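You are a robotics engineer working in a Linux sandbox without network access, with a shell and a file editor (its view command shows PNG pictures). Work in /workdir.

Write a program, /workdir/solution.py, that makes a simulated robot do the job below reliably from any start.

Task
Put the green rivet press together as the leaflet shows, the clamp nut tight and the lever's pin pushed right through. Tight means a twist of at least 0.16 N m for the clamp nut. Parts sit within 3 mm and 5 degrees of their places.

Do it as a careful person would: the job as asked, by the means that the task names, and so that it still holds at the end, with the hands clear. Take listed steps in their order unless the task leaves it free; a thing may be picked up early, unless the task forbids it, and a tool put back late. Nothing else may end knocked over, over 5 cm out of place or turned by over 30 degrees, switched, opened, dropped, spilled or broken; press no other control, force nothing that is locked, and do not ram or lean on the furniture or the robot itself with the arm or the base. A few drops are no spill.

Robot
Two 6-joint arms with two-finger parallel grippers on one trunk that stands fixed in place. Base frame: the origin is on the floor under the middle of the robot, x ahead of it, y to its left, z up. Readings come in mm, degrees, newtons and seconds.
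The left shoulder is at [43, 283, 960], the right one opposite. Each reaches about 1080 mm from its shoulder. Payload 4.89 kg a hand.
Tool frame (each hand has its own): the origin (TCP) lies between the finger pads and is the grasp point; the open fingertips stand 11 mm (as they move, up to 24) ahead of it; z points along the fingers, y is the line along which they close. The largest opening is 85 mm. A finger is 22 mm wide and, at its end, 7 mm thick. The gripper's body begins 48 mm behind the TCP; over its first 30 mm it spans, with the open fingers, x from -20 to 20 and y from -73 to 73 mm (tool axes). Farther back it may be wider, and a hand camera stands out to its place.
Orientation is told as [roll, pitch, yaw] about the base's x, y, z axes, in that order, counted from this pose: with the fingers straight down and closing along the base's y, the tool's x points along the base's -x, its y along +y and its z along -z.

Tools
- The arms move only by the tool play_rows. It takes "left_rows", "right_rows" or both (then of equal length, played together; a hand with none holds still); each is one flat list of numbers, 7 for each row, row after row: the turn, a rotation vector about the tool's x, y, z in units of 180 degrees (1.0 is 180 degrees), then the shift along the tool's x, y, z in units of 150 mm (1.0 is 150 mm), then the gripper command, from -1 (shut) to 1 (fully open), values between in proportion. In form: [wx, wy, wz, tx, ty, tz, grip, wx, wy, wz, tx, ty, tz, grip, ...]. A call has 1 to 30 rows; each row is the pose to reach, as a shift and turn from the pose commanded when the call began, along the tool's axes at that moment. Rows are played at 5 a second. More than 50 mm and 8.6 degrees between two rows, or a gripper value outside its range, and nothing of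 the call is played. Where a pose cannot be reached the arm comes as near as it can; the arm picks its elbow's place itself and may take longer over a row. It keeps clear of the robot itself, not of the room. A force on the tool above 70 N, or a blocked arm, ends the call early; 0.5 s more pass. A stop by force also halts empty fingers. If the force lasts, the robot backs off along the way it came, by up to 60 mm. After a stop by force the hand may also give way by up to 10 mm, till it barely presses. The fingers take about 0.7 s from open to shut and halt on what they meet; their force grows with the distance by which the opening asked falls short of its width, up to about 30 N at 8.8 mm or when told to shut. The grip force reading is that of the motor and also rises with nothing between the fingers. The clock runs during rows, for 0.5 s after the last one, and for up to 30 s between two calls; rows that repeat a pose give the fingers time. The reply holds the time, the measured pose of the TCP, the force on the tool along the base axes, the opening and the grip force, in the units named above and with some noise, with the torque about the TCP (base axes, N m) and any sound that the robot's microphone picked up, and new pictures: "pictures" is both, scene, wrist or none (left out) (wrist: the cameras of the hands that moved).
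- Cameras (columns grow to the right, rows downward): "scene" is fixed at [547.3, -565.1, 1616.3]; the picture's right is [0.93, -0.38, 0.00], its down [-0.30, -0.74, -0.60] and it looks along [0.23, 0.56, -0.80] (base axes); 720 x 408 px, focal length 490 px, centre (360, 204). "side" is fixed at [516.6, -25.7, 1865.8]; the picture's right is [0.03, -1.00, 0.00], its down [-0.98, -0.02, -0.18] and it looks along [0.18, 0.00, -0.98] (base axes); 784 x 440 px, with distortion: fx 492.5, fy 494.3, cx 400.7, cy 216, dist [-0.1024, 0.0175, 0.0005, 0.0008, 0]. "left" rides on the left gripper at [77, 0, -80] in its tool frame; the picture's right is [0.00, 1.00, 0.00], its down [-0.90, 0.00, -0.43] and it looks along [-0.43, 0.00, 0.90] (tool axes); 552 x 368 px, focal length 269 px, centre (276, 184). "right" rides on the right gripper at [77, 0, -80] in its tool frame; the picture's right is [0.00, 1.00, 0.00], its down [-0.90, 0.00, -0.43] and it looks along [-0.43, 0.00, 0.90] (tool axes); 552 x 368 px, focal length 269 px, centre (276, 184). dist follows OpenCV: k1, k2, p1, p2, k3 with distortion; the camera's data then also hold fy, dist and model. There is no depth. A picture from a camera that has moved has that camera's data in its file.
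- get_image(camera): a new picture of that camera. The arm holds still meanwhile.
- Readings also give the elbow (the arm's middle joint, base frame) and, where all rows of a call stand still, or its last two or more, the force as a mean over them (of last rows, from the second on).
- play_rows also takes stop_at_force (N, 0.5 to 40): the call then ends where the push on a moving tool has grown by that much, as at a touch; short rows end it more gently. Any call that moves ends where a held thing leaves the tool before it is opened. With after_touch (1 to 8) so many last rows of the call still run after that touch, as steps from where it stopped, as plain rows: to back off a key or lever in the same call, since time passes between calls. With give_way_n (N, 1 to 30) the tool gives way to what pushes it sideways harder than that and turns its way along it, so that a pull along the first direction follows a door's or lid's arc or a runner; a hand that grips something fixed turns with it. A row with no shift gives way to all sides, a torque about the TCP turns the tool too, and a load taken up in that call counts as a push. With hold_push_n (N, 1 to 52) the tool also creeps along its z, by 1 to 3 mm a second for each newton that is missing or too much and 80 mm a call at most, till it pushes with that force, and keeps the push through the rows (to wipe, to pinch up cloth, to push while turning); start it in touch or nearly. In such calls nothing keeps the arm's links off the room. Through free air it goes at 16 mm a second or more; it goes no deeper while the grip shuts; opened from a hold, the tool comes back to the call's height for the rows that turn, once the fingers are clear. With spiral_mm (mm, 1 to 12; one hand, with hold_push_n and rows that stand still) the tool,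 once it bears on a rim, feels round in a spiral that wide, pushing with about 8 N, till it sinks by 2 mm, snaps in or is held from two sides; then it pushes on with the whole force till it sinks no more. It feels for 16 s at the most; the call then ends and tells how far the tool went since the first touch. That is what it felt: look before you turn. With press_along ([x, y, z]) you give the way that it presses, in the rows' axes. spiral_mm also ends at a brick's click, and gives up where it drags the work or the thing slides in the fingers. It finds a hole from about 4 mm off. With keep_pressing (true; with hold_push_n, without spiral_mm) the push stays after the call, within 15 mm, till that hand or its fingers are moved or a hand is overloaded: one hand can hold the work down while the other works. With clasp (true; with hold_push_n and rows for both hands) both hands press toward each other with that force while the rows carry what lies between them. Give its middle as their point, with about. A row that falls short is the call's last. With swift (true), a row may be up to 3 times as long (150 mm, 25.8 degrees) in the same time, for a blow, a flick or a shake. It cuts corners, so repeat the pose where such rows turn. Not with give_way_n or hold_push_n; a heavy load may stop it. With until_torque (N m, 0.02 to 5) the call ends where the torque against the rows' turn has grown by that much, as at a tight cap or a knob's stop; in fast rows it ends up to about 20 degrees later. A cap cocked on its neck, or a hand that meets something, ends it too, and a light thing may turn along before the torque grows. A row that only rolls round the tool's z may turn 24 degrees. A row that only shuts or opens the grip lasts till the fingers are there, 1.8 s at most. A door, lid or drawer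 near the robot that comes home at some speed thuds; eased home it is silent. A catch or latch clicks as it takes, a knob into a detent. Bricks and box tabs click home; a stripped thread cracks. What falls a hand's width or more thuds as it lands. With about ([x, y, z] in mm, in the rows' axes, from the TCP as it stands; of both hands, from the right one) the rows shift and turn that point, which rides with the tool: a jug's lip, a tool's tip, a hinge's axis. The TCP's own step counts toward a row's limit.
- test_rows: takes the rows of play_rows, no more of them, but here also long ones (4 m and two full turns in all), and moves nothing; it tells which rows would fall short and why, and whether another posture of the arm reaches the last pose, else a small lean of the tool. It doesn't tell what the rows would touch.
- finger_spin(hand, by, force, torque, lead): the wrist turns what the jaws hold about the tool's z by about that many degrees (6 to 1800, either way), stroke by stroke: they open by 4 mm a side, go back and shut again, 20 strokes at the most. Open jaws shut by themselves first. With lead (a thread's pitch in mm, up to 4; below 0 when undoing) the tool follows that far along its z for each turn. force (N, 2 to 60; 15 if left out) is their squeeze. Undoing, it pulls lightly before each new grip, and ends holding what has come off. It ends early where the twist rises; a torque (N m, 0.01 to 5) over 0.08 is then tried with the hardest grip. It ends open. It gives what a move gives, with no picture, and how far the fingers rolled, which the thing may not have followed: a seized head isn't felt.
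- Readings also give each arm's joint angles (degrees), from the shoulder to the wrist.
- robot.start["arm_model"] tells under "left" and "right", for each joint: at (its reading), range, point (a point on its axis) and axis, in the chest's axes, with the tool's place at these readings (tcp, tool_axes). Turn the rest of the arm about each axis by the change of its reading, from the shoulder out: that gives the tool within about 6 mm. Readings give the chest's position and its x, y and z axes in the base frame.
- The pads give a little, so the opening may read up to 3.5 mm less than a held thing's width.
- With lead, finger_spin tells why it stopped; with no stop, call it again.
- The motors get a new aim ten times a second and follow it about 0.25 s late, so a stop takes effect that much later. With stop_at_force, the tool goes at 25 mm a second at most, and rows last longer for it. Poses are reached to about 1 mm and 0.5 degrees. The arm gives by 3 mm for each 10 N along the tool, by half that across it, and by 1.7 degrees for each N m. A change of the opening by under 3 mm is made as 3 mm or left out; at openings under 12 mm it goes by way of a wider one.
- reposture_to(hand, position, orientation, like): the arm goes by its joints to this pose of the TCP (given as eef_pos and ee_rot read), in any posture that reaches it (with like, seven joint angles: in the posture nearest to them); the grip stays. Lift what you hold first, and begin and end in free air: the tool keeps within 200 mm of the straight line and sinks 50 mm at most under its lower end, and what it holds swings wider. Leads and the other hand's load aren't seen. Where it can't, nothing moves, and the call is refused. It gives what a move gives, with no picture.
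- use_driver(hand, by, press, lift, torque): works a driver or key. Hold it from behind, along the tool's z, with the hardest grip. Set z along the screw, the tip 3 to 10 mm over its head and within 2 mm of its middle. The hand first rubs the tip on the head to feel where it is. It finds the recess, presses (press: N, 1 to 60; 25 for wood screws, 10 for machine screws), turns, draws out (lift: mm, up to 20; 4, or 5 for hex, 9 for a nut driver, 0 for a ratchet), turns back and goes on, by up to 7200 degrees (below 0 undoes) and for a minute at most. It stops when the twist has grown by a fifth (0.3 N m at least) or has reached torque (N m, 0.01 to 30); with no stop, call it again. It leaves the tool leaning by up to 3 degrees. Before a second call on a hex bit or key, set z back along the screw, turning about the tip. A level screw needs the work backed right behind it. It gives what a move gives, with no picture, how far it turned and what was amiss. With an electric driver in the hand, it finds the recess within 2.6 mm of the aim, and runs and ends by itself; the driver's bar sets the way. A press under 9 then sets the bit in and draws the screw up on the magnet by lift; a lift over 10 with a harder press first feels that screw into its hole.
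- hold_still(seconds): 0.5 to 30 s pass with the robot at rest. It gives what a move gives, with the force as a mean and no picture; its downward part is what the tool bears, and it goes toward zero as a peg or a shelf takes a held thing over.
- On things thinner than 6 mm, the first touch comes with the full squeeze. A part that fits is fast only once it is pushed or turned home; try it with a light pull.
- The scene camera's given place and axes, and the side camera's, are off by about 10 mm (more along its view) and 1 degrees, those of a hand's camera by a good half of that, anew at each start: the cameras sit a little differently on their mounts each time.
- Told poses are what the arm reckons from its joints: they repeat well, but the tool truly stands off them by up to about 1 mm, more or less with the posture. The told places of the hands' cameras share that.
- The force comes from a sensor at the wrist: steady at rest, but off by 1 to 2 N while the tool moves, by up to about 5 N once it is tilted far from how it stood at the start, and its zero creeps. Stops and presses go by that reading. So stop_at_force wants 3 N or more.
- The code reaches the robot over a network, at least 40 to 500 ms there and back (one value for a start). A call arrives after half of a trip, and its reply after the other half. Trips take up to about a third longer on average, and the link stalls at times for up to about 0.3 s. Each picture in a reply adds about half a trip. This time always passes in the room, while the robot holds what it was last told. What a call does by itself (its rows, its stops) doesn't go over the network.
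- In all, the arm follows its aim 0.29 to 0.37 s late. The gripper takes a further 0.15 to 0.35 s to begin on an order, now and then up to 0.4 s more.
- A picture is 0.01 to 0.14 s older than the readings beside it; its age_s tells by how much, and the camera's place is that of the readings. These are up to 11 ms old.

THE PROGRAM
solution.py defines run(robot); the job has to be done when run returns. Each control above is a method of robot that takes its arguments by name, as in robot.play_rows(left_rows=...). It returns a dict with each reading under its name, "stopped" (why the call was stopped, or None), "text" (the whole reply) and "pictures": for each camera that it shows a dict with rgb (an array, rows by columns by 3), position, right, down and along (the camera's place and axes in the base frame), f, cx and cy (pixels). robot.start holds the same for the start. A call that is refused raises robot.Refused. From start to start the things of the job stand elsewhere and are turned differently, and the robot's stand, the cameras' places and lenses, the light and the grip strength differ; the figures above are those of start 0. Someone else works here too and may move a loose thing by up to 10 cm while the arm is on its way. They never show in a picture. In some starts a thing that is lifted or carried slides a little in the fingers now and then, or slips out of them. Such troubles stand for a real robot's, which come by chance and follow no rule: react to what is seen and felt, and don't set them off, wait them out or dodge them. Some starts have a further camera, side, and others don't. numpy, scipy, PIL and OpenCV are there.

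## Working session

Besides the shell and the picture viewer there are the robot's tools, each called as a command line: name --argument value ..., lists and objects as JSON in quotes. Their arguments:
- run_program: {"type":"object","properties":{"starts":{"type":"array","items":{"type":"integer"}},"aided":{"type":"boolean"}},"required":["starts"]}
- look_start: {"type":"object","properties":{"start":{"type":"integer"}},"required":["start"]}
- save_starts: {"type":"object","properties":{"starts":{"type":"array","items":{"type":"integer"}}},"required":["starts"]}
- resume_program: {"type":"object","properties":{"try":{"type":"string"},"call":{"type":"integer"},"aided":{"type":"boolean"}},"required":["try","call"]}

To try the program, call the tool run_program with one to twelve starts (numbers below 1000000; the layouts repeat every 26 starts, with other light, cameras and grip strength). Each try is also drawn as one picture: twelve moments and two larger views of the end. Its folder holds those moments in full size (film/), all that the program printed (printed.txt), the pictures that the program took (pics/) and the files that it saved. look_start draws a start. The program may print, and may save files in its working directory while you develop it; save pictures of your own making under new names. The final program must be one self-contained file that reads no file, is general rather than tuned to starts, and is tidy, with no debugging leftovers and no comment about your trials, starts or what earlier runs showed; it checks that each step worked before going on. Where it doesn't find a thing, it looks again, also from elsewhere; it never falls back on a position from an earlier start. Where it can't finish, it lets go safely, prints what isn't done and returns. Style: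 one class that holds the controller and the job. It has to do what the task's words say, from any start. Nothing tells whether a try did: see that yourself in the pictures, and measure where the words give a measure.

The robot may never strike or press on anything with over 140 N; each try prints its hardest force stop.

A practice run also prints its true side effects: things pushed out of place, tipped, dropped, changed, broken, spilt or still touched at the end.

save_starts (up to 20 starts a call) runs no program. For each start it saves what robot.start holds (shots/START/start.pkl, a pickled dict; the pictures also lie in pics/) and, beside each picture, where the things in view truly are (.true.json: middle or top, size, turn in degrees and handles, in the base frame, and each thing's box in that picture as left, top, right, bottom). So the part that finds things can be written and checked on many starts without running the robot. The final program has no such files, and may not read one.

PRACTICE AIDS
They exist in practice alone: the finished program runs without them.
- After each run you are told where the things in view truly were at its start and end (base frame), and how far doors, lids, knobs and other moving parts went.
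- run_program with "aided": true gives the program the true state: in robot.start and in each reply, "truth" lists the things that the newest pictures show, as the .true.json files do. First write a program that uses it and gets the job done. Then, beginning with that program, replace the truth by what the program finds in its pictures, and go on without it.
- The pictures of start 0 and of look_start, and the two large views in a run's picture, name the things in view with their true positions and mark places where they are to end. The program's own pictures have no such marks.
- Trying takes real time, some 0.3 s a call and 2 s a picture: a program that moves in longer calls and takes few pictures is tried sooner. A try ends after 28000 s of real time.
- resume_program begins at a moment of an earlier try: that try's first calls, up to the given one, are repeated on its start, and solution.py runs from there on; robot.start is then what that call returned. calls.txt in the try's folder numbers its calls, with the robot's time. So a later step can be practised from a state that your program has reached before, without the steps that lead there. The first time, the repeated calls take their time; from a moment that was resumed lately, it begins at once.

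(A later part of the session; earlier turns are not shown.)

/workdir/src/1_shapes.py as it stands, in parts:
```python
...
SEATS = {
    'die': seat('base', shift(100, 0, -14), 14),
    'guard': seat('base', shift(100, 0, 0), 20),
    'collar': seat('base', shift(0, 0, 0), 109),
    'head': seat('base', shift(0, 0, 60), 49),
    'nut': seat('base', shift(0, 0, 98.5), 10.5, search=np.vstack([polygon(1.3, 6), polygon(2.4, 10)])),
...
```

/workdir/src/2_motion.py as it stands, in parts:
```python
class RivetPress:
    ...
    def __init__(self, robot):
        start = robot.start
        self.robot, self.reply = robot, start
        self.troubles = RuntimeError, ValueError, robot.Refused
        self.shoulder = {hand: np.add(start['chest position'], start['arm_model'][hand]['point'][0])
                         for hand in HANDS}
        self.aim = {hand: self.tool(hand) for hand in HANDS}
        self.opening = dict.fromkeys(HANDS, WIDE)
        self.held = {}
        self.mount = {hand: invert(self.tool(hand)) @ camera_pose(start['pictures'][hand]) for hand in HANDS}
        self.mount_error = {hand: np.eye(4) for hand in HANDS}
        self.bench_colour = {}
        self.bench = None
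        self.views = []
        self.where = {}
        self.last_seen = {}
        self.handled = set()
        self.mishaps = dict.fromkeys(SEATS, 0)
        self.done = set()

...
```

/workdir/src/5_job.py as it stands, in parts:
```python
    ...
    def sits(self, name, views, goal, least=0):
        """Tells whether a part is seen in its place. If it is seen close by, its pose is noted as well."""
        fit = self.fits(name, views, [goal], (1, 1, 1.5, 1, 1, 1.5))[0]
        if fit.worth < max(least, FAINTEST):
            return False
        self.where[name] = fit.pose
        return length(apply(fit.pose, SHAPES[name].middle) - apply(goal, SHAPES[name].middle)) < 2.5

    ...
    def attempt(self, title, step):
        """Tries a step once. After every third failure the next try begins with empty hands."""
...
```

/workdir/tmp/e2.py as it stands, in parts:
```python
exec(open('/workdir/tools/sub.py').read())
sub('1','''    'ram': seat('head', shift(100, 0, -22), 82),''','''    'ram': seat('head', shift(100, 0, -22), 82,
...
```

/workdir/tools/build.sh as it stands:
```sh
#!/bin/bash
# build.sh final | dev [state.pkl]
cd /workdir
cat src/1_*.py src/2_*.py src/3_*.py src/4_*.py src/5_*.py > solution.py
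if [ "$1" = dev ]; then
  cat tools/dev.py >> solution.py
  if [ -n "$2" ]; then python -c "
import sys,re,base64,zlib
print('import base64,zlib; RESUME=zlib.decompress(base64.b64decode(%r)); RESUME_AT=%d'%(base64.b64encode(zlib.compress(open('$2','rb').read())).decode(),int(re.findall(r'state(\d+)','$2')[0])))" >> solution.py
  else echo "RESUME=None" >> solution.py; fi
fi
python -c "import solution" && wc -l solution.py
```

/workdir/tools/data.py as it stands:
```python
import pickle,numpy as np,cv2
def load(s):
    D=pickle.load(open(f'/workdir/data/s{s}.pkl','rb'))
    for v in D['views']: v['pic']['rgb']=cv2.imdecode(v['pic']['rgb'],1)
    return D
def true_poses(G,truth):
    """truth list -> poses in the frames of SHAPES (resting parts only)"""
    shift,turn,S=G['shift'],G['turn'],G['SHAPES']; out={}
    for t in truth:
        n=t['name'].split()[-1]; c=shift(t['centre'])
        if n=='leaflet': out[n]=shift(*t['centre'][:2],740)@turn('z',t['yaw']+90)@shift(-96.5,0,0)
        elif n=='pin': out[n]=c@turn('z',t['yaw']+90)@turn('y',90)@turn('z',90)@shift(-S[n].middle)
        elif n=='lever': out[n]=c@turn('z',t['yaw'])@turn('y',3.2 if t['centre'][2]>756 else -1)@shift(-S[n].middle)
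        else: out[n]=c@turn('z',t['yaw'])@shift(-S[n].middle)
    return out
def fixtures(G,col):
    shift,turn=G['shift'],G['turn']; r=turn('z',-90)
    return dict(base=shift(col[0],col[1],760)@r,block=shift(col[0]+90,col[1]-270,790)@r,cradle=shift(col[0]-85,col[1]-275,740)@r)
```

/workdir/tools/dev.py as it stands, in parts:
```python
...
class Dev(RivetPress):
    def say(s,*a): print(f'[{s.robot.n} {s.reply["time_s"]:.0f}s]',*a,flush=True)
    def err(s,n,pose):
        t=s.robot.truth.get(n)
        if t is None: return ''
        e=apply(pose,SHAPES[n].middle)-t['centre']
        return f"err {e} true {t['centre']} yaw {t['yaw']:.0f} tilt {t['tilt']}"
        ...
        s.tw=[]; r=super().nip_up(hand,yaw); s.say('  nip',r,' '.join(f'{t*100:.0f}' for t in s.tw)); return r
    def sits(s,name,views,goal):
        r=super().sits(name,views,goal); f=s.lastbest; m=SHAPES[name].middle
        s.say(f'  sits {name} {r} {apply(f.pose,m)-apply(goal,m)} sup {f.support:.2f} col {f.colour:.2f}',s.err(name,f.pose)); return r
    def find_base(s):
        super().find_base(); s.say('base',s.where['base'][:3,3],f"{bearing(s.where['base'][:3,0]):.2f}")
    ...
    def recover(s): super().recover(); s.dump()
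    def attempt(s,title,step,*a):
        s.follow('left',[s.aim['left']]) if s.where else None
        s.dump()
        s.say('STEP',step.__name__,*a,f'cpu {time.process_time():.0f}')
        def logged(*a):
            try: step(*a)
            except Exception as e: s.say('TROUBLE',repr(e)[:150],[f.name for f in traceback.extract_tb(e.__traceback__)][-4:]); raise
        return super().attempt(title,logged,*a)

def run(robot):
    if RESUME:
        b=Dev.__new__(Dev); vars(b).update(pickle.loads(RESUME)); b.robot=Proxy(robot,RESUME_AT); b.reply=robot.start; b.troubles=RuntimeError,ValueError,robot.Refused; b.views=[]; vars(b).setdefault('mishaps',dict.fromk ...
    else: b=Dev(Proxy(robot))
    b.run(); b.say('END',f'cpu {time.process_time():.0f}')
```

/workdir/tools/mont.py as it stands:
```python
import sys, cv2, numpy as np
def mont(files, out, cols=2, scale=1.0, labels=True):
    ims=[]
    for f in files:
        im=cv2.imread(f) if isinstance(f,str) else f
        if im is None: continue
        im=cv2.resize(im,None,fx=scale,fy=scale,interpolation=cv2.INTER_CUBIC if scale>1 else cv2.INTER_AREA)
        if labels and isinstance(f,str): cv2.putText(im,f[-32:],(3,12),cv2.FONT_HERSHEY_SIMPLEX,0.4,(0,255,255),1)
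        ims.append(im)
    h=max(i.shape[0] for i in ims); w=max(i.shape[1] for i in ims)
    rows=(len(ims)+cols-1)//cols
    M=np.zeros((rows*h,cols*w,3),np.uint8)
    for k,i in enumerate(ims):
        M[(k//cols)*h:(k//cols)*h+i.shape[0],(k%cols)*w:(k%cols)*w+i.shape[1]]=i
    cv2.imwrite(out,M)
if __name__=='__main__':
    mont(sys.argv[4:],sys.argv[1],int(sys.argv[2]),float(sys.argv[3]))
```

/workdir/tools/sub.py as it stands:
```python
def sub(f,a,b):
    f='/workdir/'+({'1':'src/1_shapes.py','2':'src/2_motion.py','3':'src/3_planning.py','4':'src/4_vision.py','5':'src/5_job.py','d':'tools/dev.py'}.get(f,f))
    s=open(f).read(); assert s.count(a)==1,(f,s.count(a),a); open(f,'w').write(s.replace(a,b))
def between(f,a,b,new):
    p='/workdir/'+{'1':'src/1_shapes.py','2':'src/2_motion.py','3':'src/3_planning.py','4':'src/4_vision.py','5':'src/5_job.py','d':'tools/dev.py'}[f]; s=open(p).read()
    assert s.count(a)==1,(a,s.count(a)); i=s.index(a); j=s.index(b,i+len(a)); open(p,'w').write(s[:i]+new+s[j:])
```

```bash
cd /workdir && cat > /tmp/e.py <<'EOF'
exec(open('/workdir/tools/sub.py').read())
sub('1', "        self.mishaps = dict.fromkeys(SEATS, 0)\n", "        self.mishaps = Counter()\n        self.failures = Counter()\n") if "self.mishaps = dict" in open('/workdir/src/1_shapes.py').read() else sub('2', "        self.mishaps = dict.fromkeys(SEATS, 0)\n", "        self.mishaps = Counter()\n        self.failures = Counter()\n")
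sub('d', """    def attempt(s,title,step,*a):""", """    def attempt(s,title,step):""")
sub('d', "s.say('STEP',step.__name__,*a,f'cpu", "s.say('STEP','fit' if title in SEATS else '',title,f'cpu")
sub('d', """        def logged(*a):
            try: step(*a)""", """        def logged():
            try: step()""")
sub('d', "return super().attempt(title,logged,*a)", "return super().attempt(title,logged)")
sub('d', """    def sits(s,name,views,goal):
        r=super().sits(name,views,goal);""", """    def sits(s,name,views,goal,least=0):
        r=super().sits(name,views,goal,least);""")
sub('d', """sup {f.support:.2f} col {f.colour:.2f}',s.err(name,f.pose)); return r
    def find_base""", """sup {f.support:.2f} col {f.colour:.2f} views {len(views)} worth {f.worth:.2f} least {least:.2f}',s.err(name,f.pose)); return r
    def find_base""")
sub('d', "vars(b).setdefault('mishaps',dict.fromkeys(SEATS,0));", "vars(b).setdefault('failures',Counter());")
EOF
python /tmp/e.py && tools/build.sh dev && awk 'length>120' src/*.py; cat tools/log.sh; cat tools/final.py; ls runs | tail -5; df -h /workdir | tail -1
```

```text
1747 solution.py
#!/bin/bash
# log.sh run [grep pattern] : the dev log without the survey's finds
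grep -v ' find \|anchor' /workdir/runs/$1/log.txt | grep -E "${2:-.}" | sed 's/  */ /g; s/\[ /[/g; s/ \]/]/g; s/\.0,/,/g; s/\.0\]/]/g' | cut -c1-${3:-170}
"""final truth (from the last pictures) relative to the nut"""
import sys,glob,pickle
for run in sys.argv[1:]:
    t={}
    for f in sorted(glob.glob(f'{run}/view*.pkl'))[-4:]: t.update(pickle.load(open(f,'rb'))['truth'])
    if 'nut' not in t: print(run,'?'); continue
    c=t['nut']['centre']
    print(run[-10:],' '.join(f"{n}({t[n]['centre'][0]-c[0]:.0f},{t[n]['centre'][1]-c[1]:.0f},{t[n]['centre'][2]:.0f} t{t[n]['tilt']})" for n in 'die guard collar head spring ram lever pin'.split() if n in t))
042_start35
042_start36
042_start37
042_start38
042_start39
/dev/vda        252G  3.5G   78G   5% /
```

run_program --starts '[33,26,30,32,40,41,42,43,44,45]' --aided true

```text
start 33: the program ran to its end; ended at 1305 s after 531 calls; force stops 0; side effects: none; picture: runs/043_start33/film.png
truly, at the start (base frame, mm): brass rivet die middle [880.0, -170.0, 793.0], turned -90.0 degrees; die guard middle [905.0, 435.0, 749.0], turned -14.0 degrees; column collar middle [834.0, 220.0, 770.0], turned 82.0 degrees; press head middle [762.0, 415.0, 786.0], turned 108.0 degrees; return spring middle [1039.0, -196.0, 755.0], turned 91.0 degrees; press ram middle [637.0, -262.0, 787.0], turned 72.0 degrees; press lever middle [725.0, -63.0, 751.0], turned -31.0 degrees; pivot pin middle [958.0, -321.0, 748.0], turned -85.0 degrees; clamp nut middle [856.0, 294.0, 748.0], turned 70.0 degrees
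truly, at the end (base frame, mm): brass rivet die middle [790.0, 0.0, 763.0], turned -135.0 degrees; die guard middle [790.0, 1.0, 769.0], turned -74.0 degrees; column collar middle [790.0, 100.0, 790.0], turned 22.0 degrees; press head middle [791.0, 61.0, 866.0], turned -90.0 degrees; return spring middle [791.0, 0.0, 864.0], turned 121.0 degrees; press ram middle [791.0, 0.0, 844.0], turned 147.0 degrees; press lever middle [790.0, -67.0, 898.0], turned -90.0 degrees; pivot pin middle [780.0, 36.0, 901.0], turned -89.0 degrees; clamp nut middle [790.0, 100.0, 858.0], turned 23.0 degrees
[531 1304s] END cpu 244

start 26: the program ran to its end; ended at 1154 s after 375 calls; force stops 0; side effects: none; picture: runs/043_start26/film.png
truly, at the start (base frame, mm): brass rivet die middle [880.0, -170.0, 793.0], turned -90.0 degrees; die guard middle [939.0, 460.0, 749.0], turned 9.0 degrees; column collar middle [800.0, 231.0, 770.0], turned -59.0 degrees; press head middle [663.0, 202.0, 786.0], turned 111.0 degrees; return spring middle [640.0, -183.0, 755.0], turned 106.0 degrees; press ram middle [892.0, 88.0, 787.0], turned -140.0 degrees; press lever middle [705.0, -210.0, 758.0], turned -90.0 degrees; pivot pin middle [894.0, -302.0, 748.0], turned -79.0 degrees; clamp nut middle [1026.0, 346.0, 748.0], turned 59.0 degrees
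truly, at the end (base frame, mm): brass rivet die middle [790.0, 0.0, 763.0], turned -120.0 degrees; die guard middle [790.0, 0.0, 769.0], turned -6.0 degrees; column collar middle [790.0, 99.0, 790.0], turned -90.0 degrees; press head middle [742.0, 216.0, 761.0], turned 97.0 degrees; return spring middle [640.0, -183.0, 755.0], turned 106.0 degrees; press ram middle [892.0, 88.0, 787.0], turned -140.0 degrees; press lever middle [705.0, -210.0, 758.0], turned -90.0 degrees; pivot pin middle [894.0, -302.0, 748.0], turned -79.0 degrees; clamp nut middle [1026.0, 346.0, 748.0], turned 59.0 degrees
Not done: head, nut, tightening, spring, ram, lever, pin, straightening
[375 1154s] END cpu 567

start 30: the program ran to its end; ended at 1306 s after 529 calls; force stops 0; side effects: none; picture: runs/043_start30/film.png
truly, at the start (base frame, mm): brass rivet die middle [930.0, -220.0, 793.0], turned -90.0 degrees; die guard middle [902.0, 314.0, 749.0], turned 12.0 degrees; column collar middle [672.0, 103.0, 770.0], turned -103.0 degrees; press head middle [805.0, 397.0, 786.0], turned 172.0 degrees; return spring middle [718.0, 22.0, 755.0], turned 168.0 degrees; press ram middle [922.0, -128.0, 787.0], turned 100.0 degrees; press lever middle [816.0, -200.0, 753.0], turned -112.0 degrees; pivot pin middle [789.0, -380.0, 748.0], turned -63.0 degrees; clamp nut middle [1007.0, 191.0, 748.0], turned -28.0 degrees
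truly, at the end (base frame, mm): brass rivet die middle [840.0, -50.0, 763.0], turned -46.0 degrees; die guard middle [840.0, -50.0, 769.0], turned 27.0 degrees; column collar middle [840.0, 50.0, 790.0], turned -148.0 degrees; press head middle [840.0, 10.0, 866.0], turned -90.0 degrees; return spring middle [840.0, -51.0, 864.0], turned -117.0 degrees; press ram middle [840.0, -50.0, 844.0], turned 160.0 degrees; press lever middle [840.0, -117.0, 897.0], turned -90.0 degrees; pivot pin middle [829.0, -14.0, 901.0], turned -89.0 degrees; clamp nut middle [840.0, 50.0, 858.0], turned -46.0 degrees
[529 1306s] END cpu 227

start 32: the program ran to its end; ended at 1449 s after 566 calls; force stops 0; side effects: none; picture: runs/043_start32/film.png
truly, at the start (base frame, mm): brass rivet die middle [880.0, -220.0, 793.0], turned -90.0 degrees; die guard middle [976.0, 256.0, 749.0], turned -73.0 degrees; column collar middle [964.0, 11.0, 770.0], turned 148.0 degrees; press head middle [744.0, 342.0, 786.0], turned 136.0 degrees; return spring middle [781.0, 157.0, 755.0], turned -45.0 degrees; press ram middle [911.0, -145.0, 787.0], turned 178.0 degrees; press lever middle [730.0, -323.0, 751.0], turned 76.0 degrees; pivot pin middle [890.0, -365.0, 748.0], turned -104.0 degrees; clamp nut middle [885.0, 166.0, 748.0], turned 111.0 degrees
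truly, at the end (base frame, mm): brass rivet die middle [790.0, -50.0, 763.0], turned -135.0 degrees; die guard middle [790.0, -49.0, 769.0], turned -73.0 degrees; column collar middle [790.0, 49.0, 790.0], turned 102.0 degrees; press head middle [790.0, 10.0, 866.0], turned -90.0 degrees; return spring middle [790.0, -50.0, 864.0], turned 60.0 degrees; press ram middle [790.0, -50.0, 844.0], turned -167.0 degrees; press lever middle [790.0, -116.0, 898.0], turned -90.0 degrees; pivot pin middle [779.0, -14.0, 901.0], turned -90.0 degrees; clamp nut middle [790.0, 50.0, 858.0], turned 76.0 degrees
[566 1449s] END cpu 300

start 40: the program ran to its end; ended at 1449 s after 546 calls; force stops 0; side effects: none; picture: runs/043_start40/film.png
truly, at the start (base frame, mm): brass rivet die middle [880.0, -270.0, 793.0], turned -90.0 degrees; die guard middle [682.0, 94.0, 749.0], turned 141.0 degrees; column collar middle [809.0, 301.0, 770.0], turned 97.0 degrees; press head middle [662.0, 181.0, 786.0], turned 7.0 degrees; return spring middle [911.0, -142.0, 755.0], turned 51.0 degrees; press ram middle [679.0, -91.0, 787.0], turned 123.0 degrees; press lever middle [705.0, -310.0, 758.0], turned -90.0 degrees; pivot pin middle [958.0, -326.0, 748.0], turned -88.0 degrees; clamp nut middle [970.0, 54.0, 748.0], turned -162.0 degrees
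truly, at the end (base frame, mm): brass rivet die middle [790.0, -100.0, 763.0], turned -136.0 degrees; die guard middle [790.0, -99.0, 769.0], turned 126.0 degrees; column collar middle [791.0, 0.0, 790.0], turned 22.0 degrees; press head middle [790.0, -39.0, 866.0], turned -90.0 degrees; return spring middle [791.0, -100.0, 864.0], turned 126.0 degrees; press ram middle [790.0, -100.0, 844.0], turned -147.0 degrees; press lever middle [790.0, -165.0, 898.0], turned -90.0 degrees; pivot pin middle [780.0, -63.0, 901.0], turned -90.0 degrees; clamp nut middle [790.0, 0.0, 858.0], turned 165.0 degrees
[546 1449s] END cpu 234

start 41: the program ran to its end; ended at 1177 s after 507 calls; force stops 0; side effects: none; picture: runs/043_start41/film.png
truly, at the start (base frame, mm): brass rivet die middle [880.0, -170.0, 793.0], turned -90.0 degrees; die guard middle [899.0, 342.0, 749.0], turned -82.0 degrees; column collar middle [924.0, 162.0, 770.0], turned 162.0 degrees; press head middle [709.0, 305.0, 786.0], turned 46.0 degrees; return spring middle [772.0, -288.0, 755.0], turned 69.0 degrees; press ram middle [932.0, -82.0, 787.0], turned 170.0 degrees; press lever middle [705.0, -210.0, 758.0], turned -90.0 degrees; pivot pin middle [779.0, -209.0, 748.0], turned -110.0 degrees; clamp nut middle [924.0, 249.0, 748.0], turned -171.0 degrees
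truly, at the end (base frame, mm): brass rivet die middle [790.0, 0.0, 763.0], turned -135.0 degrees; die guard middle [790.0, 0.0, 769.0], turned -127.0 degrees; column collar middle [790.0, 99.0, 790.0], turned 132.0 degrees; press head middle [790.0, 60.0, 866.0], turned -91.0 degrees; return spring middle [789.0, -2.0, 864.0], turned 159.0 degrees; press ram middle [789.0, -1.0, 844.0], turned -146.0 degrees; press lever middle [790.0, -67.0, 897.0], turned -90.0 degrees; pivot pin middle [779.0, 36.0, 901.0], turned -90.0 degrees; clamp nut middle [790.0, 100.0, 858.0], turned 142.0 degrees
[507 1177s] END cpu 200

start 42: the program ran to its end; ended at 1351 s after 545 calls; force stops 0; side effects: none; picture: runs/043_start42/film.png
truly, at the start (base frame, mm): brass rivet die middle [880.0, -170.0, 793.0], turned -90.0 degrees; die guard middle [940.0, 253.0, 749.0], turned 136.0 degrees; column collar middle [748.0, 419.0, 770.0], turned 38.0 degrees; press head middle [703.0, 260.0, 786.0], turned -168.0 degrees; return spring middle [622.0, 60.0, 755.0], turned 2.0 degrees; press ram middle [684.0, -103.0, 787.0], turned 72.0 degrees; press lever middle [657.0, -288.0, 751.0], turned 110.0 degrees; pivot pin middle [826.0, -295.0, 748.0], turned -66.0 degrees; clamp nut middle [911.0, 132.0, 748.0], turned -118.0 degrees
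truly, at the end (base frame, mm): brass rivet die middle [790.0, 0.0, 763.0], turned -135.0 degrees; die guard middle [791.0, 0.0, 769.0], turned 136.0 degrees; column collar middle [790.0, 100.0, 790.0], turned -51.0 degrees; press head middle [790.0, 61.0, 866.0], turned -91.0 degrees; return spring middle [789.0, 0.0, 864.0], turned 61.0 degrees; press ram middle [789.0, 0.0, 844.0], turned 132.0 degrees; press lever middle [789.0, -65.0, 898.0], turned -90.0 degrees; pivot pin middle [779.0, 37.0, 901.0], turned -90.0 degrees; clamp nut middle [790.0, 100.0, 858.0], turned -136.0 degrees
[545 1351s] END cpu 250

start 43: the program ran to its end; ended at 1377 s after 534 calls; force stops 0; side effects: none; picture: runs/043_start43/film.png
truly, at the start (base frame, mm): brass rivet die middle [880.0, -220.0, 793.0], turned -90.0 degrees; die guard middle [985.0, 295.0, 749.0], turned 48.0 degrees; column collar middle [662.0, -3.0, 770.0], turned 63.0 degrees; press head middle [794.0, 367.0, 786.0], turned -150.0 degrees; return spring middle [607.0, -154.0, 755.0], turned 78.0 degrees; press ram middle [725.0, 20.0, 787.0], turned 126.0 degrees; press lever middle [705.0, -260.0, 758.0], turned -90.0 degrees; pivot pin middle [790.0, -261.0, 748.0], turned -72.0 degrees; clamp nut middle [829.0, 191.0, 748.0], turned 57.0 degrees
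truly, at the end (base frame, mm): brass rivet die middle [790.0, -50.0, 763.0], turned -45.0 degrees; die guard middle [790.0, -50.0, 769.0], turned 48.0 degrees; column collar middle [790.0, 50.0, 790.0], turned 107.0 degrees; press head middle [790.0, 11.0, 866.0], turned -90.0 degrees; return spring middle [791.0, -51.0, 864.0], turned 153.0 degrees; press ram middle [790.0, -50.0, 844.0], turned -174.0 degrees; press lever middle [790.0, -116.0, 898.0], turned -90.0 degrees; pivot pin middle [780.0, -14.0, 901.0], turned -89.0 degrees; clamp nut middle [790.0, 50.0, 858.0], turned 9.0 degrees
[534 1376s] END cpu 231

start 44: the program ran to its end; ended at 1543 s after 647 calls; force stops 0; side effects: none; picture: runs/043_start44/film.png
truly, at the start (base frame, mm): brass rivet die middle [880.0, -270.0, 793.0], turned -90.0 degrees; die guard middle [899.0, 104.0, 749.0], turned -8.0 degrees; column collar middle [709.0, -12.0, 770.0], turned 167.0 degrees; press head middle [689.0, 125.0, 786.0], turned 64.0 degrees; return spring middle [979.0, -320.0, 755.0], turned -73.0 degrees; press ram middle [904.0, -123.0, 787.0], turned -6.0 degrees; press lever middle [635.0, -249.0, 751.0], turned -108.0 degrees; pivot pin middle [764.0, -443.0, 748.0], turned -118.0 degrees; clamp nut middle [956.0, 287.0, 748.0], turned -91.0 degrees
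truly, at the end (base frame, mm): brass rivet die middle [790.0, -100.0, 763.0], turned -45.0 degrees; die guard middle [790.0, -100.0, 769.0], turned 7.0 degrees; column collar middle [789.0, 0.0, 790.0], turned -149.0 degrees; press head middle [789.0, -40.0, 866.0], turned -91.0 degrees; return spring middle [788.0, -100.0, 864.0], turned 15.0 degrees; press ram middle [789.0, -100.0, 844.0], turned 23.0 degrees; press lever middle [788.0, -166.0, 898.0], turned -90.0 degrees; pivot pin middle [778.0, -64.0, 901.0], turned -90.0 degrees; clamp nut middle [790.0, 0.0, 858.0], turned -126.0 degrees
[647 1543s] END cpu 252

start 45: the program ran to its end; ended at 1784 s after 632 calls; force stops 0; side effects: none; picture: runs/043_start45/film.png
truly, at the start (base frame, mm): brass rivet die middle [930.0, -120.0, 793.0], turned -90.0 degrees; die guard middle [976.0, 493.0, 749.0], turned -165.0 degrees; column collar middle [868.0, -53.0, 770.0], turned 56.0 degrees; press head middle [979.0, 165.0, 786.0], turned 76.0 degrees; return spring middle [764.0, -12.0, 755.0], turned 92.0 degrees; press ram middle [691.0, 22.0, 787.0], turned -56.0 degrees; press lever middle [755.0, -160.0, 758.0], turned -90.0 degrees; pivot pin middle [938.0, -286.0, 748.0], turned -100.0 degrees; clamp nut middle [733.0, 268.0, 748.0], turned 153.0 degrees
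truly, at the end (base frame, mm): brass rivet die middle [840.0, 50.0, 763.0], turned -60.0 degrees; die guard middle [840.0, 49.0, 769.0], turned -165.0 degrees; column collar middle [840.0, 150.0, 790.0], turned 11.0 degrees; press head middle [840.0, 110.0, 866.0], turned -90.0 degrees; return spring middle [840.0, 49.0, 864.0], turned 77.0 degrees; press ram middle [840.0, 50.0, 844.0], turned -135.0 degrees; press lever middle [840.0, -17.0, 898.0], turned -90.0 degrees; pivot pin middle [829.0, 86.0, 901.0], turned -90.0 degrees; clamp nut middle [840.0, 150.0, 858.0], turned -135.0 degrees
[632 1784s] END cpu 346
```

```bash
cd /workdir && tools/log.sh 043_start26 . 200 | sed -n '/STEP fit head/,$p' | head -70
```

```text
[195 491s] STEP fit head cpu 145
[195 491s] plan head left cost 1.7 open 60 w 42 pick [667.1 188.6 776.6] yaw -249 lean 10 -> [790. 74.8 855.9] yaw -90 lean 10 0s
[199 501s] polish head col 0.70 sup 0.79 err [-0.8 -0.3 1.2] true [663, 202, 786] yaw 111 tilt 0
[202 506s] polish head col 0.67 sup 0.78 err [-0.7 -0.3 1.2] true [663, 202, 786] yaw 111 tilt 0
[208 515s] hold head gap 42.2 F 35.3 shift [-0.2 -0.2 0.3] turn [0. 0. -0.1] sup 0.76 err [-0.4 0.2 1.4] true [663, 202, 830] yaw 111 tilt 0
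 STOP 209 stopped in row 11 (left hand): the held thing left the tool; the commanded pose is now the measured one
 SOUND 209 heard: thud
[209 518s] TROUBLE RuntimeError('the left hand was stopped on its way') ['logged', 'fit', 'present', 'travel']
head: the left hand was stopped on its way
[209 518s] LOSE head err [25.8 -16.3 131.1] true [663, 202, 830] yaw 111 tilt 0
[213 526s] STEP fit head cpu 147
[218 536s] refind head [741.5 216.1 761.2] up -0.0 views 1 col 0.24 sup 0.79 err [-0.5 0.1 0.2] 16s
[221 549s] refind head [741.3 215.9 761.2] up -0.0 views 2 col 0.31 sup 0.83 err [-0.7 -0.1 0.2] 23s
[221 549s] plan head none 0s
[221 549s] RELAY head none 0s
[221 549s] LOSE head err [-0.7 -0.1 0.2] true [742, 216, 761] yaw 97 tilt 90
[221 549s] TROUBLE RuntimeError('no hand can take the head from where it lies') ['logged', 'fit', 'fetch', 'bring_near']
head: no hand can take the head from where it lies
[224 574s] STEP fit head cpu 177
[229 580s] refind head [741.4 215.8 761.1] up -0.0 views 1 col 0.36 sup 0.74 err [-0.6 -0.2 0.1] 10s
[232 592s] refind head [741.4 215.8 761.1] up -0.0 views 2 col 0.34 sup 0.82 err [-0.6 -0.2 0.1] 19s
[232 592s] plan head none 0s
[232 592s] RELAY head none 0s
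[232 592s] LOSE head err [-0.6 -0.2 0.1] true [742, 216, 761] yaw 97 tilt 90
[232 592s] TROUBLE RuntimeError('no hand can take the head from where it lies') ['logged', 'fit', 'fetch', 'bring_near']
head: no hand can take the head from where it lies
[235 618s] STEP fit head cpu 207
[241 624s] refind head [741.3 215.7 761.] up -0.0 views 1 col 0.35 sup 0.75 err [-0.7 -0.3 0.] 10s
[244 636s] refind head [741.3 215.7 761.] up -0.0 views 2 col 0.34 sup 0.82 err [-0.7 -0.3 -0.] 19s
[244 636s] plan head none 0s
[244 636s] RELAY head none 0s
[244 636s] LOSE head err [-0.7 -0.3 -0.] true [742, 216, 761] yaw 97 tilt 90
[244 636s] TROUBLE RuntimeError('no hand can take the head from where it lies') ['logged', 'fit', 'fetch', 'bring_near']
head: no hand can take the head from where it lies
[247 662s] STEP fit head cpu 236
[252 667s] refind head [741.4 215.6 761.] up -0.0 views 1 col 0.36 sup 0.75 err [-0.6 -0.4 0.] 10s
[255 679s] refind head [741.3 215.7 761.1] up -0.0 views 2 col 0.33 sup 0.82 err [-0.7 -0.3 0.1] 19s
[255 679s] plan head none 0s
[255 679s] RELAY head none 0s
[255 679s] LOSE head err [-0.7 -0.3 0.1] true [742, 216, 761] yaw 97 tilt 90
[255 679s] TROUBLE RuntimeError('no hand can take the head from where it lies') ['logged', 'fit', 'fetch', 'bring_near']
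head: no hand can take the head from where it lies
[258 704s] STEP fit head cpu 265
[263 710s] refind head [741.4 215.7 761.1] up -0.0 views 1 col 0.36 sup 0.75 err [-0.6 -0.3 0.1] 10s
[266 722s] refind head [741.2 215.9 761.] up -0.0 views 2 col 0.33 sup 0.81 err [-0.8 -0.1 0.] 19s
[266 722s] plan head none 0s
[266 722s] RELAY head none 0s
[266 722s] LOSE head err [-0.8 -0.1 0.] true [742, 216, 761] yaw 97 tilt 90
[266 722s] TROUBLE RuntimeError('no hand can take the head from where it lies') ['logged', 'fit', 'fetch', 'bring_near']
head: no hand can take the head from where it lies
[269 747s] STEP fit head cpu 294
[274 752s] refind head [741.5 215.9 761.1] up -0.0 views 1 col 0.36 sup 0.74 err [-0.5 -0.1 0.1] 10s
[277 765s] refind head [741.4 215.7 761.1] up -0.0 views 2 col 0.35 sup 0.82 err [-0.6 -0.3 0.1] 19s
[277 765s] plan head none 0s
[277 765s] RELAY head none 0s
[277 765s] LOSE head err [-0.6 -0.3 0.1] true [742, 216, 761] yaw 97 tilt 90
[277 765s] TROUBLE RuntimeError('no hand can take the head from where it lies') ['logged', 'fit', 'fetch', 'bring_near']
head: no hand can take the head from where it lies
[280 790s] STEP fit head cpu 324
[285 796s] refind head [741.4 215.9 761.1] up -0.0 views 1 col 0.35 sup 0.75 err [-0.6 -0.1 0.1] 10s
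[288 808s] refind head [741.2 215.9 761.1] up -0.0 views 2 col 0.36 sup 0.82 err [-0.8 -0.1 0.1] 20s
[288 808s] plan head none 0s
[288 808s] RELAY head none 0s
[288 808s] LOSE head err [-0.8 -0.1 0.1] true [742, 216, 761] yaw 97 tilt 90
[288 808s] TROUBLE RuntimeError('no hand can take the head from where it lies') ['logged', 'fit', 'fetch', 'bring_near']
head: no hand can take the head from where it lies
[291 833s] STEP fit head cpu 353
[296 838s] refind head [741.3 215.7 761.1] up -0.0 views 1 col 0.35 sup 0.74 err [-0.7 -0.3 0.1] 16s
[299 851s] refind head [741.3 215.8 761.] up -0.0 views 2 col 0.34 sup 0.82 err [-0.7 -0.2 0.] 24s
[299 851s] plan head none 0s
```

```bash
cd /workdir && for s in 33 30 32 40 41 42 43 44 45; do echo "== $s"; tools/log.sh 043_start$s 'TROUBLE|LOSE|PECKS|DOUBT|SOUND|SHORT|refind|RELAY|ROLL|sits spring|False' 190; done
```

```text
== 33
[374 947s] push spring PECKS -0.2 2.8 -0.1 [0.4, -0.5, -0.4]
[381 963s] sits spring True [-0.2 0.7 0.4] sup 0.69 col 0.66 views 1 worth 0.37 least 0.00 err [0.2 -1. 0.6] true [790, 1, 864] yaw 120 tilt 1
[390 981s] sits spring True [0.2 0.2 -0.] sup 0.67 col 0.71 views 3 worth 0.37 least 0.24 err [0.7 -1.5 0.2] true [790, 1, 864] yaw 120 tilt 1
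[418 1075s] RELAY pin right cost 2.9 open 36 w 18 pick [936.3 -324.3 769.8] yaw 4 lean 15 -> [647.2 60. 769.7] yaw 0 lean 15 7s
[509 1264s] home False [1.9 2.8 -26.2] [-4.5, -1.9, 1]
== 30
[372 961s] push spring PECKS 0.3 3.2 0.1 [-0.1, 0.1, 0.2]
[379 976s] sits spring True [-0.4 0.6 0.5] sup 0.81 col 0.66 views 1 worth 0.50 least 0.00 err [-0.1 0.7 -0.2] true [840, -50, 864] yaw -117 tilt 1
[388 995s] sits spring True [-0.3 -0.2 0.6] sup 0.84 col 0.69 views 3 worth 0.56 least 0.42 err [-0. -0.2 -0.1] true [840, -50, 864] yaw -117 tilt 1
[413 1075s] RELAY pin right cost 3.0 open 36 w 18 pick [768.8 -391. 769.1] yaw 28 lean 15 -> [677.2 -0. 769.1] yaw 0 lean 15 7s
[503 1259s] home False [1.5 2.6 -25.] [-3.8, -1.6, -0.3]
== 32
[120 370s] push die PECKS 16.1 16.2 16.1 2.1 [0.1, 0.2, 1]
[381 999s] push spring PECKS 0.6 3.3 0.3 [0.3, 1, -0.1]
[387 1013s] sits spring True [-0.2 -0.2 0.4] sup 0.90 col 0.57 views 1 worth 0.54 least 0.00 err [0.4 -0. 0.6] true [790, -50, 864] yaw 60 tilt 1
[396 1032s] sits spring True [-0.5 -0.3 -0.9] sup 0.80 col 0.67 views 3 worth 0.50 least 0.41 err [0.1 -0. -0.6] true [790, -50, 864] yaw 60 tilt 1
[423 1112s] ROLL 49.52494089340938
[428 1129s] LOSE lever err [0.2 -0.7 0.1] true [730, -323, 751] yaw 76 tilt 45
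[432 1134s] refind lever [721.9 -321.9 750.8] up 1.0 views 1 col 0.77 sup 0.76 err [-0.1 -0.9 -1.2] 12s
[432 1134s] RELAY pin right cost 4.8 open 27 w 18 pick [876.6 -361.6 769.6] yaw -15 lean -10 -> [627. 0. 769.2] yaw -0 lean -10 8s
[486 1250s] TROUBLE RuntimeError('the lever has slipped out') ['fetch', 'pick', 'check_hold', 'check_hold']
[486 1250s] LOSE lever err [-4.7 4.4 45.2] true [725, -325, 751] yaw 73 tilt 9
[495 1268s] refind lever [725.2 -325.4 750.2] up 1.0 views 1 col 0.76 sup 0.80 err [0.2 -0.4 -0.8] 21s
[498 1285s] refind lever [725.2 -324.9 750.7] up 1.0 views 2 col 0.88 sup 0.87 err [0.2 0.1 -0.3] 46s
[544 1410s] home False [0.1 2.4 -26.3] [-4.8, -1.4, 0.4]
== 40
[227 624s] push nut PECKS 10.4 0.3 [1.2, 1.1, 0.2]
[398 1073s] push spring PECKS -0.2 2.6 -0.3 [0.9, -0.7, 1.1]
[405 1092s] sits spring True [-0.2 -0.3 0.4] sup 0.76 col 0.62 views 1 worth 0.42 least 0.00 err [-0.8 -0.4 2.2] true [789, -99, 864] yaw 125 tilt 1
[414 1112s] sits spring True [-0.5 1. -0.5] sup 0.80 col 0.69 views 3 worth 0.51 least 0.35 err [-1. 0.9 1.2] true [789, -99, 864] yaw 125 tilt 1
[441 1216s] RELAY pin right cost 3.1 open 36 w 18 pick [936.7 -325.6 770.7] yaw 1 lean 10 -> [619.3 -30. 770.7] yaw 0 lean 10 2s
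[453 1242s] hold pin gap 16.4 F 38.3 shift [1.4 -0.8 0.5] turn [29.6 0. -5.2] sup 0.30 DOUBT err [-0.6 1.3 2.8] true [958, -327, 790] yaw -90 tilt 90
[512 1376s] hold lever gap 10.0 F 39.0 shift [-0.8 -0.2 -0.8] turn [-0. 0.9 -0.2] sup 0.75 DOUBT err [-0.3 0.9 1.8] true [789, -165, 907] yaw -90 tilt 3
[527 1410s] home False [0.4 3.1 -25.] [-3, 0, 1.1]
== 41
[378 901s] push spring PECKS 0.3 2.9 2.5 0.1 [-0.3, 1.1, 0.8]
[384 915s] sits spring True [-0.3 0. -0.2] sup 0.79 col 0.64 views 1 worth 0.46 least 0.00 err [0.4 1. 0.1] true [790, -1, 864] yaw 159 tilt 1
[394 933s] sits spring True [-0.4 -0.6 -0.5] sup 0.72 col 0.69 views 3 worth 0.41 least 0.34 err [0.3 0.4 -0.2] true [790, -1, 864] yaw 159 tilt 1
[485 1140s] home False [1.1 3.2 -24.1] [-4.2, -1.3, -0.7]
== 42
[225 577s] push nut PECKS 10.7 0.4 [0.2, 0.8, 0.7]
[388 984s] push spring PECKS 0.5 3.5 0.5 [-0.1, 0.3, 1]
[395 998s] sits spring True [0.1 -0.6 0.1] sup 0.86 col 0.59 views 1 worth 0.51 least 0.00 err [0.2 -0.2 1.4] true [790, 0, 864] yaw 62 tilt 1
[407 1026s] sits spring True [-0.1 -0.8 -0.8] sup 0.81 col 0.64 views 3 worth 0.49 least 0.37 err [-0.1 -0.4 0.5] true [790, 0, 864] yaw 62 tilt 1
[434 1128s] RELAY pin right cost 2.9 open 36 w 18 pick [805.5 -304.3 770.6] yaw 26 lean 15 -> [617.2 30. 770.6] yaw 0 lean 15 6s
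[520 1308s] home False [0.7 3.7 -25.2] [-3.6, -1.1, 0.2]
== 43
[389 1033s] push spring PECKS 0.1 0.0 3.1 0.2 [1.5, -0.5, 0]
[396 1052s] sits spring True [-0.4 -0.5 0.7] sup 0.81 col 0.68 views 1 worth 0.51 least 0.00 err [-0.2 0.4 1.1] true [790, -51, 864] yaw 153 tilt 1
[405 1071s] sits spring True [-0.5 -0.9 0.3] sup 0.84 col 0.70 views 3 worth 0.56 least 0.40 err [-0.3 0. 0.7] true [790, -51, 864] yaw 153 tilt 1
[431 1162s] RELAY pin right cost 2.9 open 36 w 18 pick [767.6 -267.7 770.1] yaw 18 lean 15 -> [647.2 0. 770.] yaw 0 lean 15 2s
[512 1335s] home False [0.8 3.2 -25.3] [-2.9, -0.5, 0.5]
== 44
[232 612s] hold head gap 42.0 F 32.6 shift [-1.3 0.1 1.9] turn [-0. 1.6 -0.] sup 0.68 DOUBT err [-0.1 -0. 0.2] true [790, -39, 921] yaw -90 tilt 1
[465 1161s] push spring PECKS -0.6 -0.7 -0.6 -0.5 -0.5 -0.5 2.5 2.3 2.6 2.5 -0.3 [1.2, 0.8, 0.9]
[471 1176s] sits spring True [-0.2 0. 0.6] sup 0.64 col 0.68 views 1 worth 0.32 least 0.00 err [-0.3 -0.1 1.2] true [790, -100, 864] yaw 16 tilt 1
[483 1198s] sits spring True [-0.2 0. -0.2] sup 0.86 col 0.69 views 3 worth 0.59 least 0.40 err [-0.3 -0.1 0.4] true [790, -100, 864] yaw 16 tilt 1
[509 1278s] RELAY pin right cost 2.9 open 36 w 18 pick [743.1 -432.2 770.6] yaw -27 lean 15 -> [647.2 90. 770.4] yaw -0 lean 15 2s
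[585 1428s] push lever PECKS 22.0 0.1 [1.7, 0.7, -3]
[615 1483s] push pin PECKS 28.0 28.1 28.0 28.0 27.7 27.8 27.5 -1.1 [-5.7, 3.3, -2.1]
[623 1500s] home False [1.1 2.7 -25.2] [-3.9, -1.6, 0.6]
== 45
[137 449s] push guard PECKS 18.8 0.7 [0.2, 0.1, 1.2]
[165 518s] RELAY head left cost 5.9 open 40 w 22 pick [979.9 188.7 836.5] yaw -14 lean 15 -> [900.5 346.5 836.7] yaw -135 lean 15 1s
[395 1121s] push spring PECKS 1.0 3.8 1.1 [-0.5, 0.5, 0.5]
[401 1136s] sits spring True [0.4 -0.2 -0.] sup 0.75 col 0.62 views 1 worth 0.40 least 0.00 err [-0.2 -0.5 0.5] true [840, 50, 864] yaw 77 tilt 1
[414 1169s] sits spring True [0.5 -0.5 -1.3] sup 0.70 col 0.61 views 3 worth 0.34 least 0.30 err [-0.1 -0.8 -0.8] true [840, 50, 864] yaw 77 tilt 1
[429 1248s] TROUBLE RuntimeError('the ram has slipped out') ['fetch', 'pick', 'check_hold', 'check_hold']
[429 1248s] LOSE ram err [1.1 -0.7 45.8] true [690, 22, 787] yaw -59 tilt 0
[444 1279s] sits spring False [0.3 0.2 -2.1] sup 0.65 col 0.59 views 3 worth 0.29 least 0.31 err [-0.3 -0.1 -1.6] true [840, 50, 864] yaw 77 tilt 1
[444 1279s] LOSE spring err [-0.1 -0.8 -0.8] true [840, 50, 864] yaw 77 tilt 1
[444 1279s] TROUBLE RuntimeError('the spring is out of its place') ['logged', 'fit']
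[459 1330s] refind spring [839.8 49.1 864.5] up 1.0 views 3 col 0.63 sup 0.73 err [-0.2 -0.9 0.5] 21s
[459 1330s] sits spring True [0.2 0.1 -1.9] sup 0.70 col 0.61 views 3 worth 0.35 least 0.29 err [-0.5 -0.2 -1.3] true [840, 50, 864] yaw 77 tilt 1
[471 1373s] refind spring [839.6 48.9 864.8] up 1.0 views 3 col 0.60 sup 0.80 err [-0.4 -1.1 0.8] 26s
[471 1373s] sits spring True [0.5 -0.6 -0.5] sup 0.79 col 0.61 views 3 worth 0.45 least 0.33 err [-0.2 -0.9 0.1] true [840, 50, 864] yaw 77 tilt 1
[476 1402s] refind ram [690.6 21.2 786.8] up 1.0 views 1 col 0.70 sup 0.76 err [0.6 -0.8 -0.2] 13s
[480 1414s] refind ram [690.8 21.2 786.8] up 1.0 views 2 col 0.74 sup 0.82 err [0.8 -0.8 -0.2] 20s
[510 1510s] RELAY pin right cost 2.9 open 36 w 18 pick [914.1 -283.5 769.7] yaw -11 lean 15 -> [677.2 30. 769.7] yaw 0 lean 15 2s
[588 1688s] push lever PECKS 20.8 -0.1 [-0.9, -0.3, -2.1]
[602 1718s] push pin PECKS 28.6 -0.2 [-7.5, -0.8, -0.3]
[610 1738s] home False [1.2 3. -25.3] [-2.5, -1.6, -0.5]
```

```bash
cd /workdir && ls tools; cat tools/off.py; ls runs/043_start26 | grep state | head -20; tools/log.sh 043_start26 'TROUBLE' 150 | cut -d' ' -f3- | sort | uniq -c
```

```text
build.sh
cases.py
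crop.py
data.py
dev.py
dims.py
final.py
geo.py
hold.py
lib.py
log.sh
mont.py
neg.py
off.py
pics.py
pk.py
show.py
springs.py
sub.py
"""offline harness"""
import sys,time,pickle,glob; sys.path.insert(0,'/workdir/tools')
from data import *
from mont import mont
exec(''.join(open(f).read() for f in sorted(glob.glob('/workdir/src/[1-5]_*.py'))))
np.set_printoptions(precision=1, suppress=True, linewidth=200)
class Off(RivetPress):
    def __init__(self):
        self.bench_colour={}; self.where={}; self.mount_error={h:np.eye(4) for h in HANDS}; self.robot=self; self.held={}; self.done=[]; self.handled=set(); self.mishaps=dict.fromkeys(SEATS,0); self.last_seen={}
        a=np.radians(25.5); M=shift(77.6,0,-80.1); M[:3,:3]=[[0,-np.cos(a),-np.sin(a)],[1,0,0],[0,-np.sin(a),np.cos(a)]]
        self.mount={h:M for h in HANDS}; self.shoulder={'left':np.array([60,420,960.]),'right':np.array([60,-420,960.])}
        self.aim={h:shift(self.shoulder[h]+[460,0,100])@attitude(0) for h in HANDS}; self.cur={'gap':85}; self.opening=dict.fromkeys(HANDS,85)
    def get_image(self,camera): return {'pictures':{camera:self.cur['pic']}}
    def tool(self,h): return self.cur['tools'][h] if 'tools' in self.cur else shift(0,0,3000)
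    def gap(self,h): return self.cur['gaps'][h] if 'gaps' in self.cur else self.cur['gap']
    def view(self,v):
        self.cur=v; w=self.look(v['h']); w.rgb=v['pic']['rgb']; w.truth=v.get('truth'); w.tag=v.get('tag'); return w
    def saved(self,run,n,state=True):
        f=f'/workdir/runs/{run}/view{n:04d}.pkl'; v=pickle.load(open(f,'rb')); v['h']=v['hand']; v['pic']['rgb']=cv2.imdecode(v['pic']['rgb'],1)
        if state:
            for k in 'where mount mount_error bench bench_colour done'.split(): setattr(self,k,v[k])
            self.held={h:SimpleNamespace(**l) for h,l in v['held'].items()}; self.aim=dict(v['tools'])
        return self.view(v)
G=globals()
def numbers(run): return sorted(int(f[-8:-4]) for f in glob.glob(f'/workdir/runs/{run}/view*.pkl'))
def draw(b,view,things,sc=2,crop=None,flip=True):
    im=cv2.resize(view.rgb[...,::-1],None,fx=sc,fy=sc,interpolation=cv2.INTER_CUBIC); im=(255*(im/255.)**.8).astype(np.uint8); allp=[]
    for n,T in things.items():
        P=apply(T,outline_of(SHAPES[n],apply(invert(T),b.eye(view)[:3,3]))[0]); uv=b.project(view,P)[0]; allp.append(uv)
        for q in (uv[b.in_sight(view,n,T,P)]+.5)*sc-.5: cv2.circle(im,tuple(np.round(q*8).astype(int)),7,(255,0,255),-1,cv2.LINE_AA,3)
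    if crop:
        c=(np.vstack(allp).mean(0)*sc).astype(int); im=cv2.getRectSubPix(im,(crop,crop),tuple(map(float,c)))
    return np.ascontiguousarray(im[::-1,::-1] if flip else im)
state0000.pkl
state0059.pkl
state0102.pkl
state0130.pkl
state0157.pkl
state0195.pkl
state0212.pkl
state0213.pkl
state0223.pkl
state0224.pkl
state0234.pkl
state0235.pkl
state0246.pkl
state0247.pkl
state0257.pkl
state0258.pkl
state0268.pkl
state0269.pkl
state0279.pkl
state0280.pkl
     14 TROUBLE RuntimeError('no hand can take the head from where it lies') ['logged', 'fit', 'fetch', 'bring_near']
      1 TROUBLE RuntimeError('the left hand was stopped on its way') ['logged', 'fit', 'present', 'travel']
```

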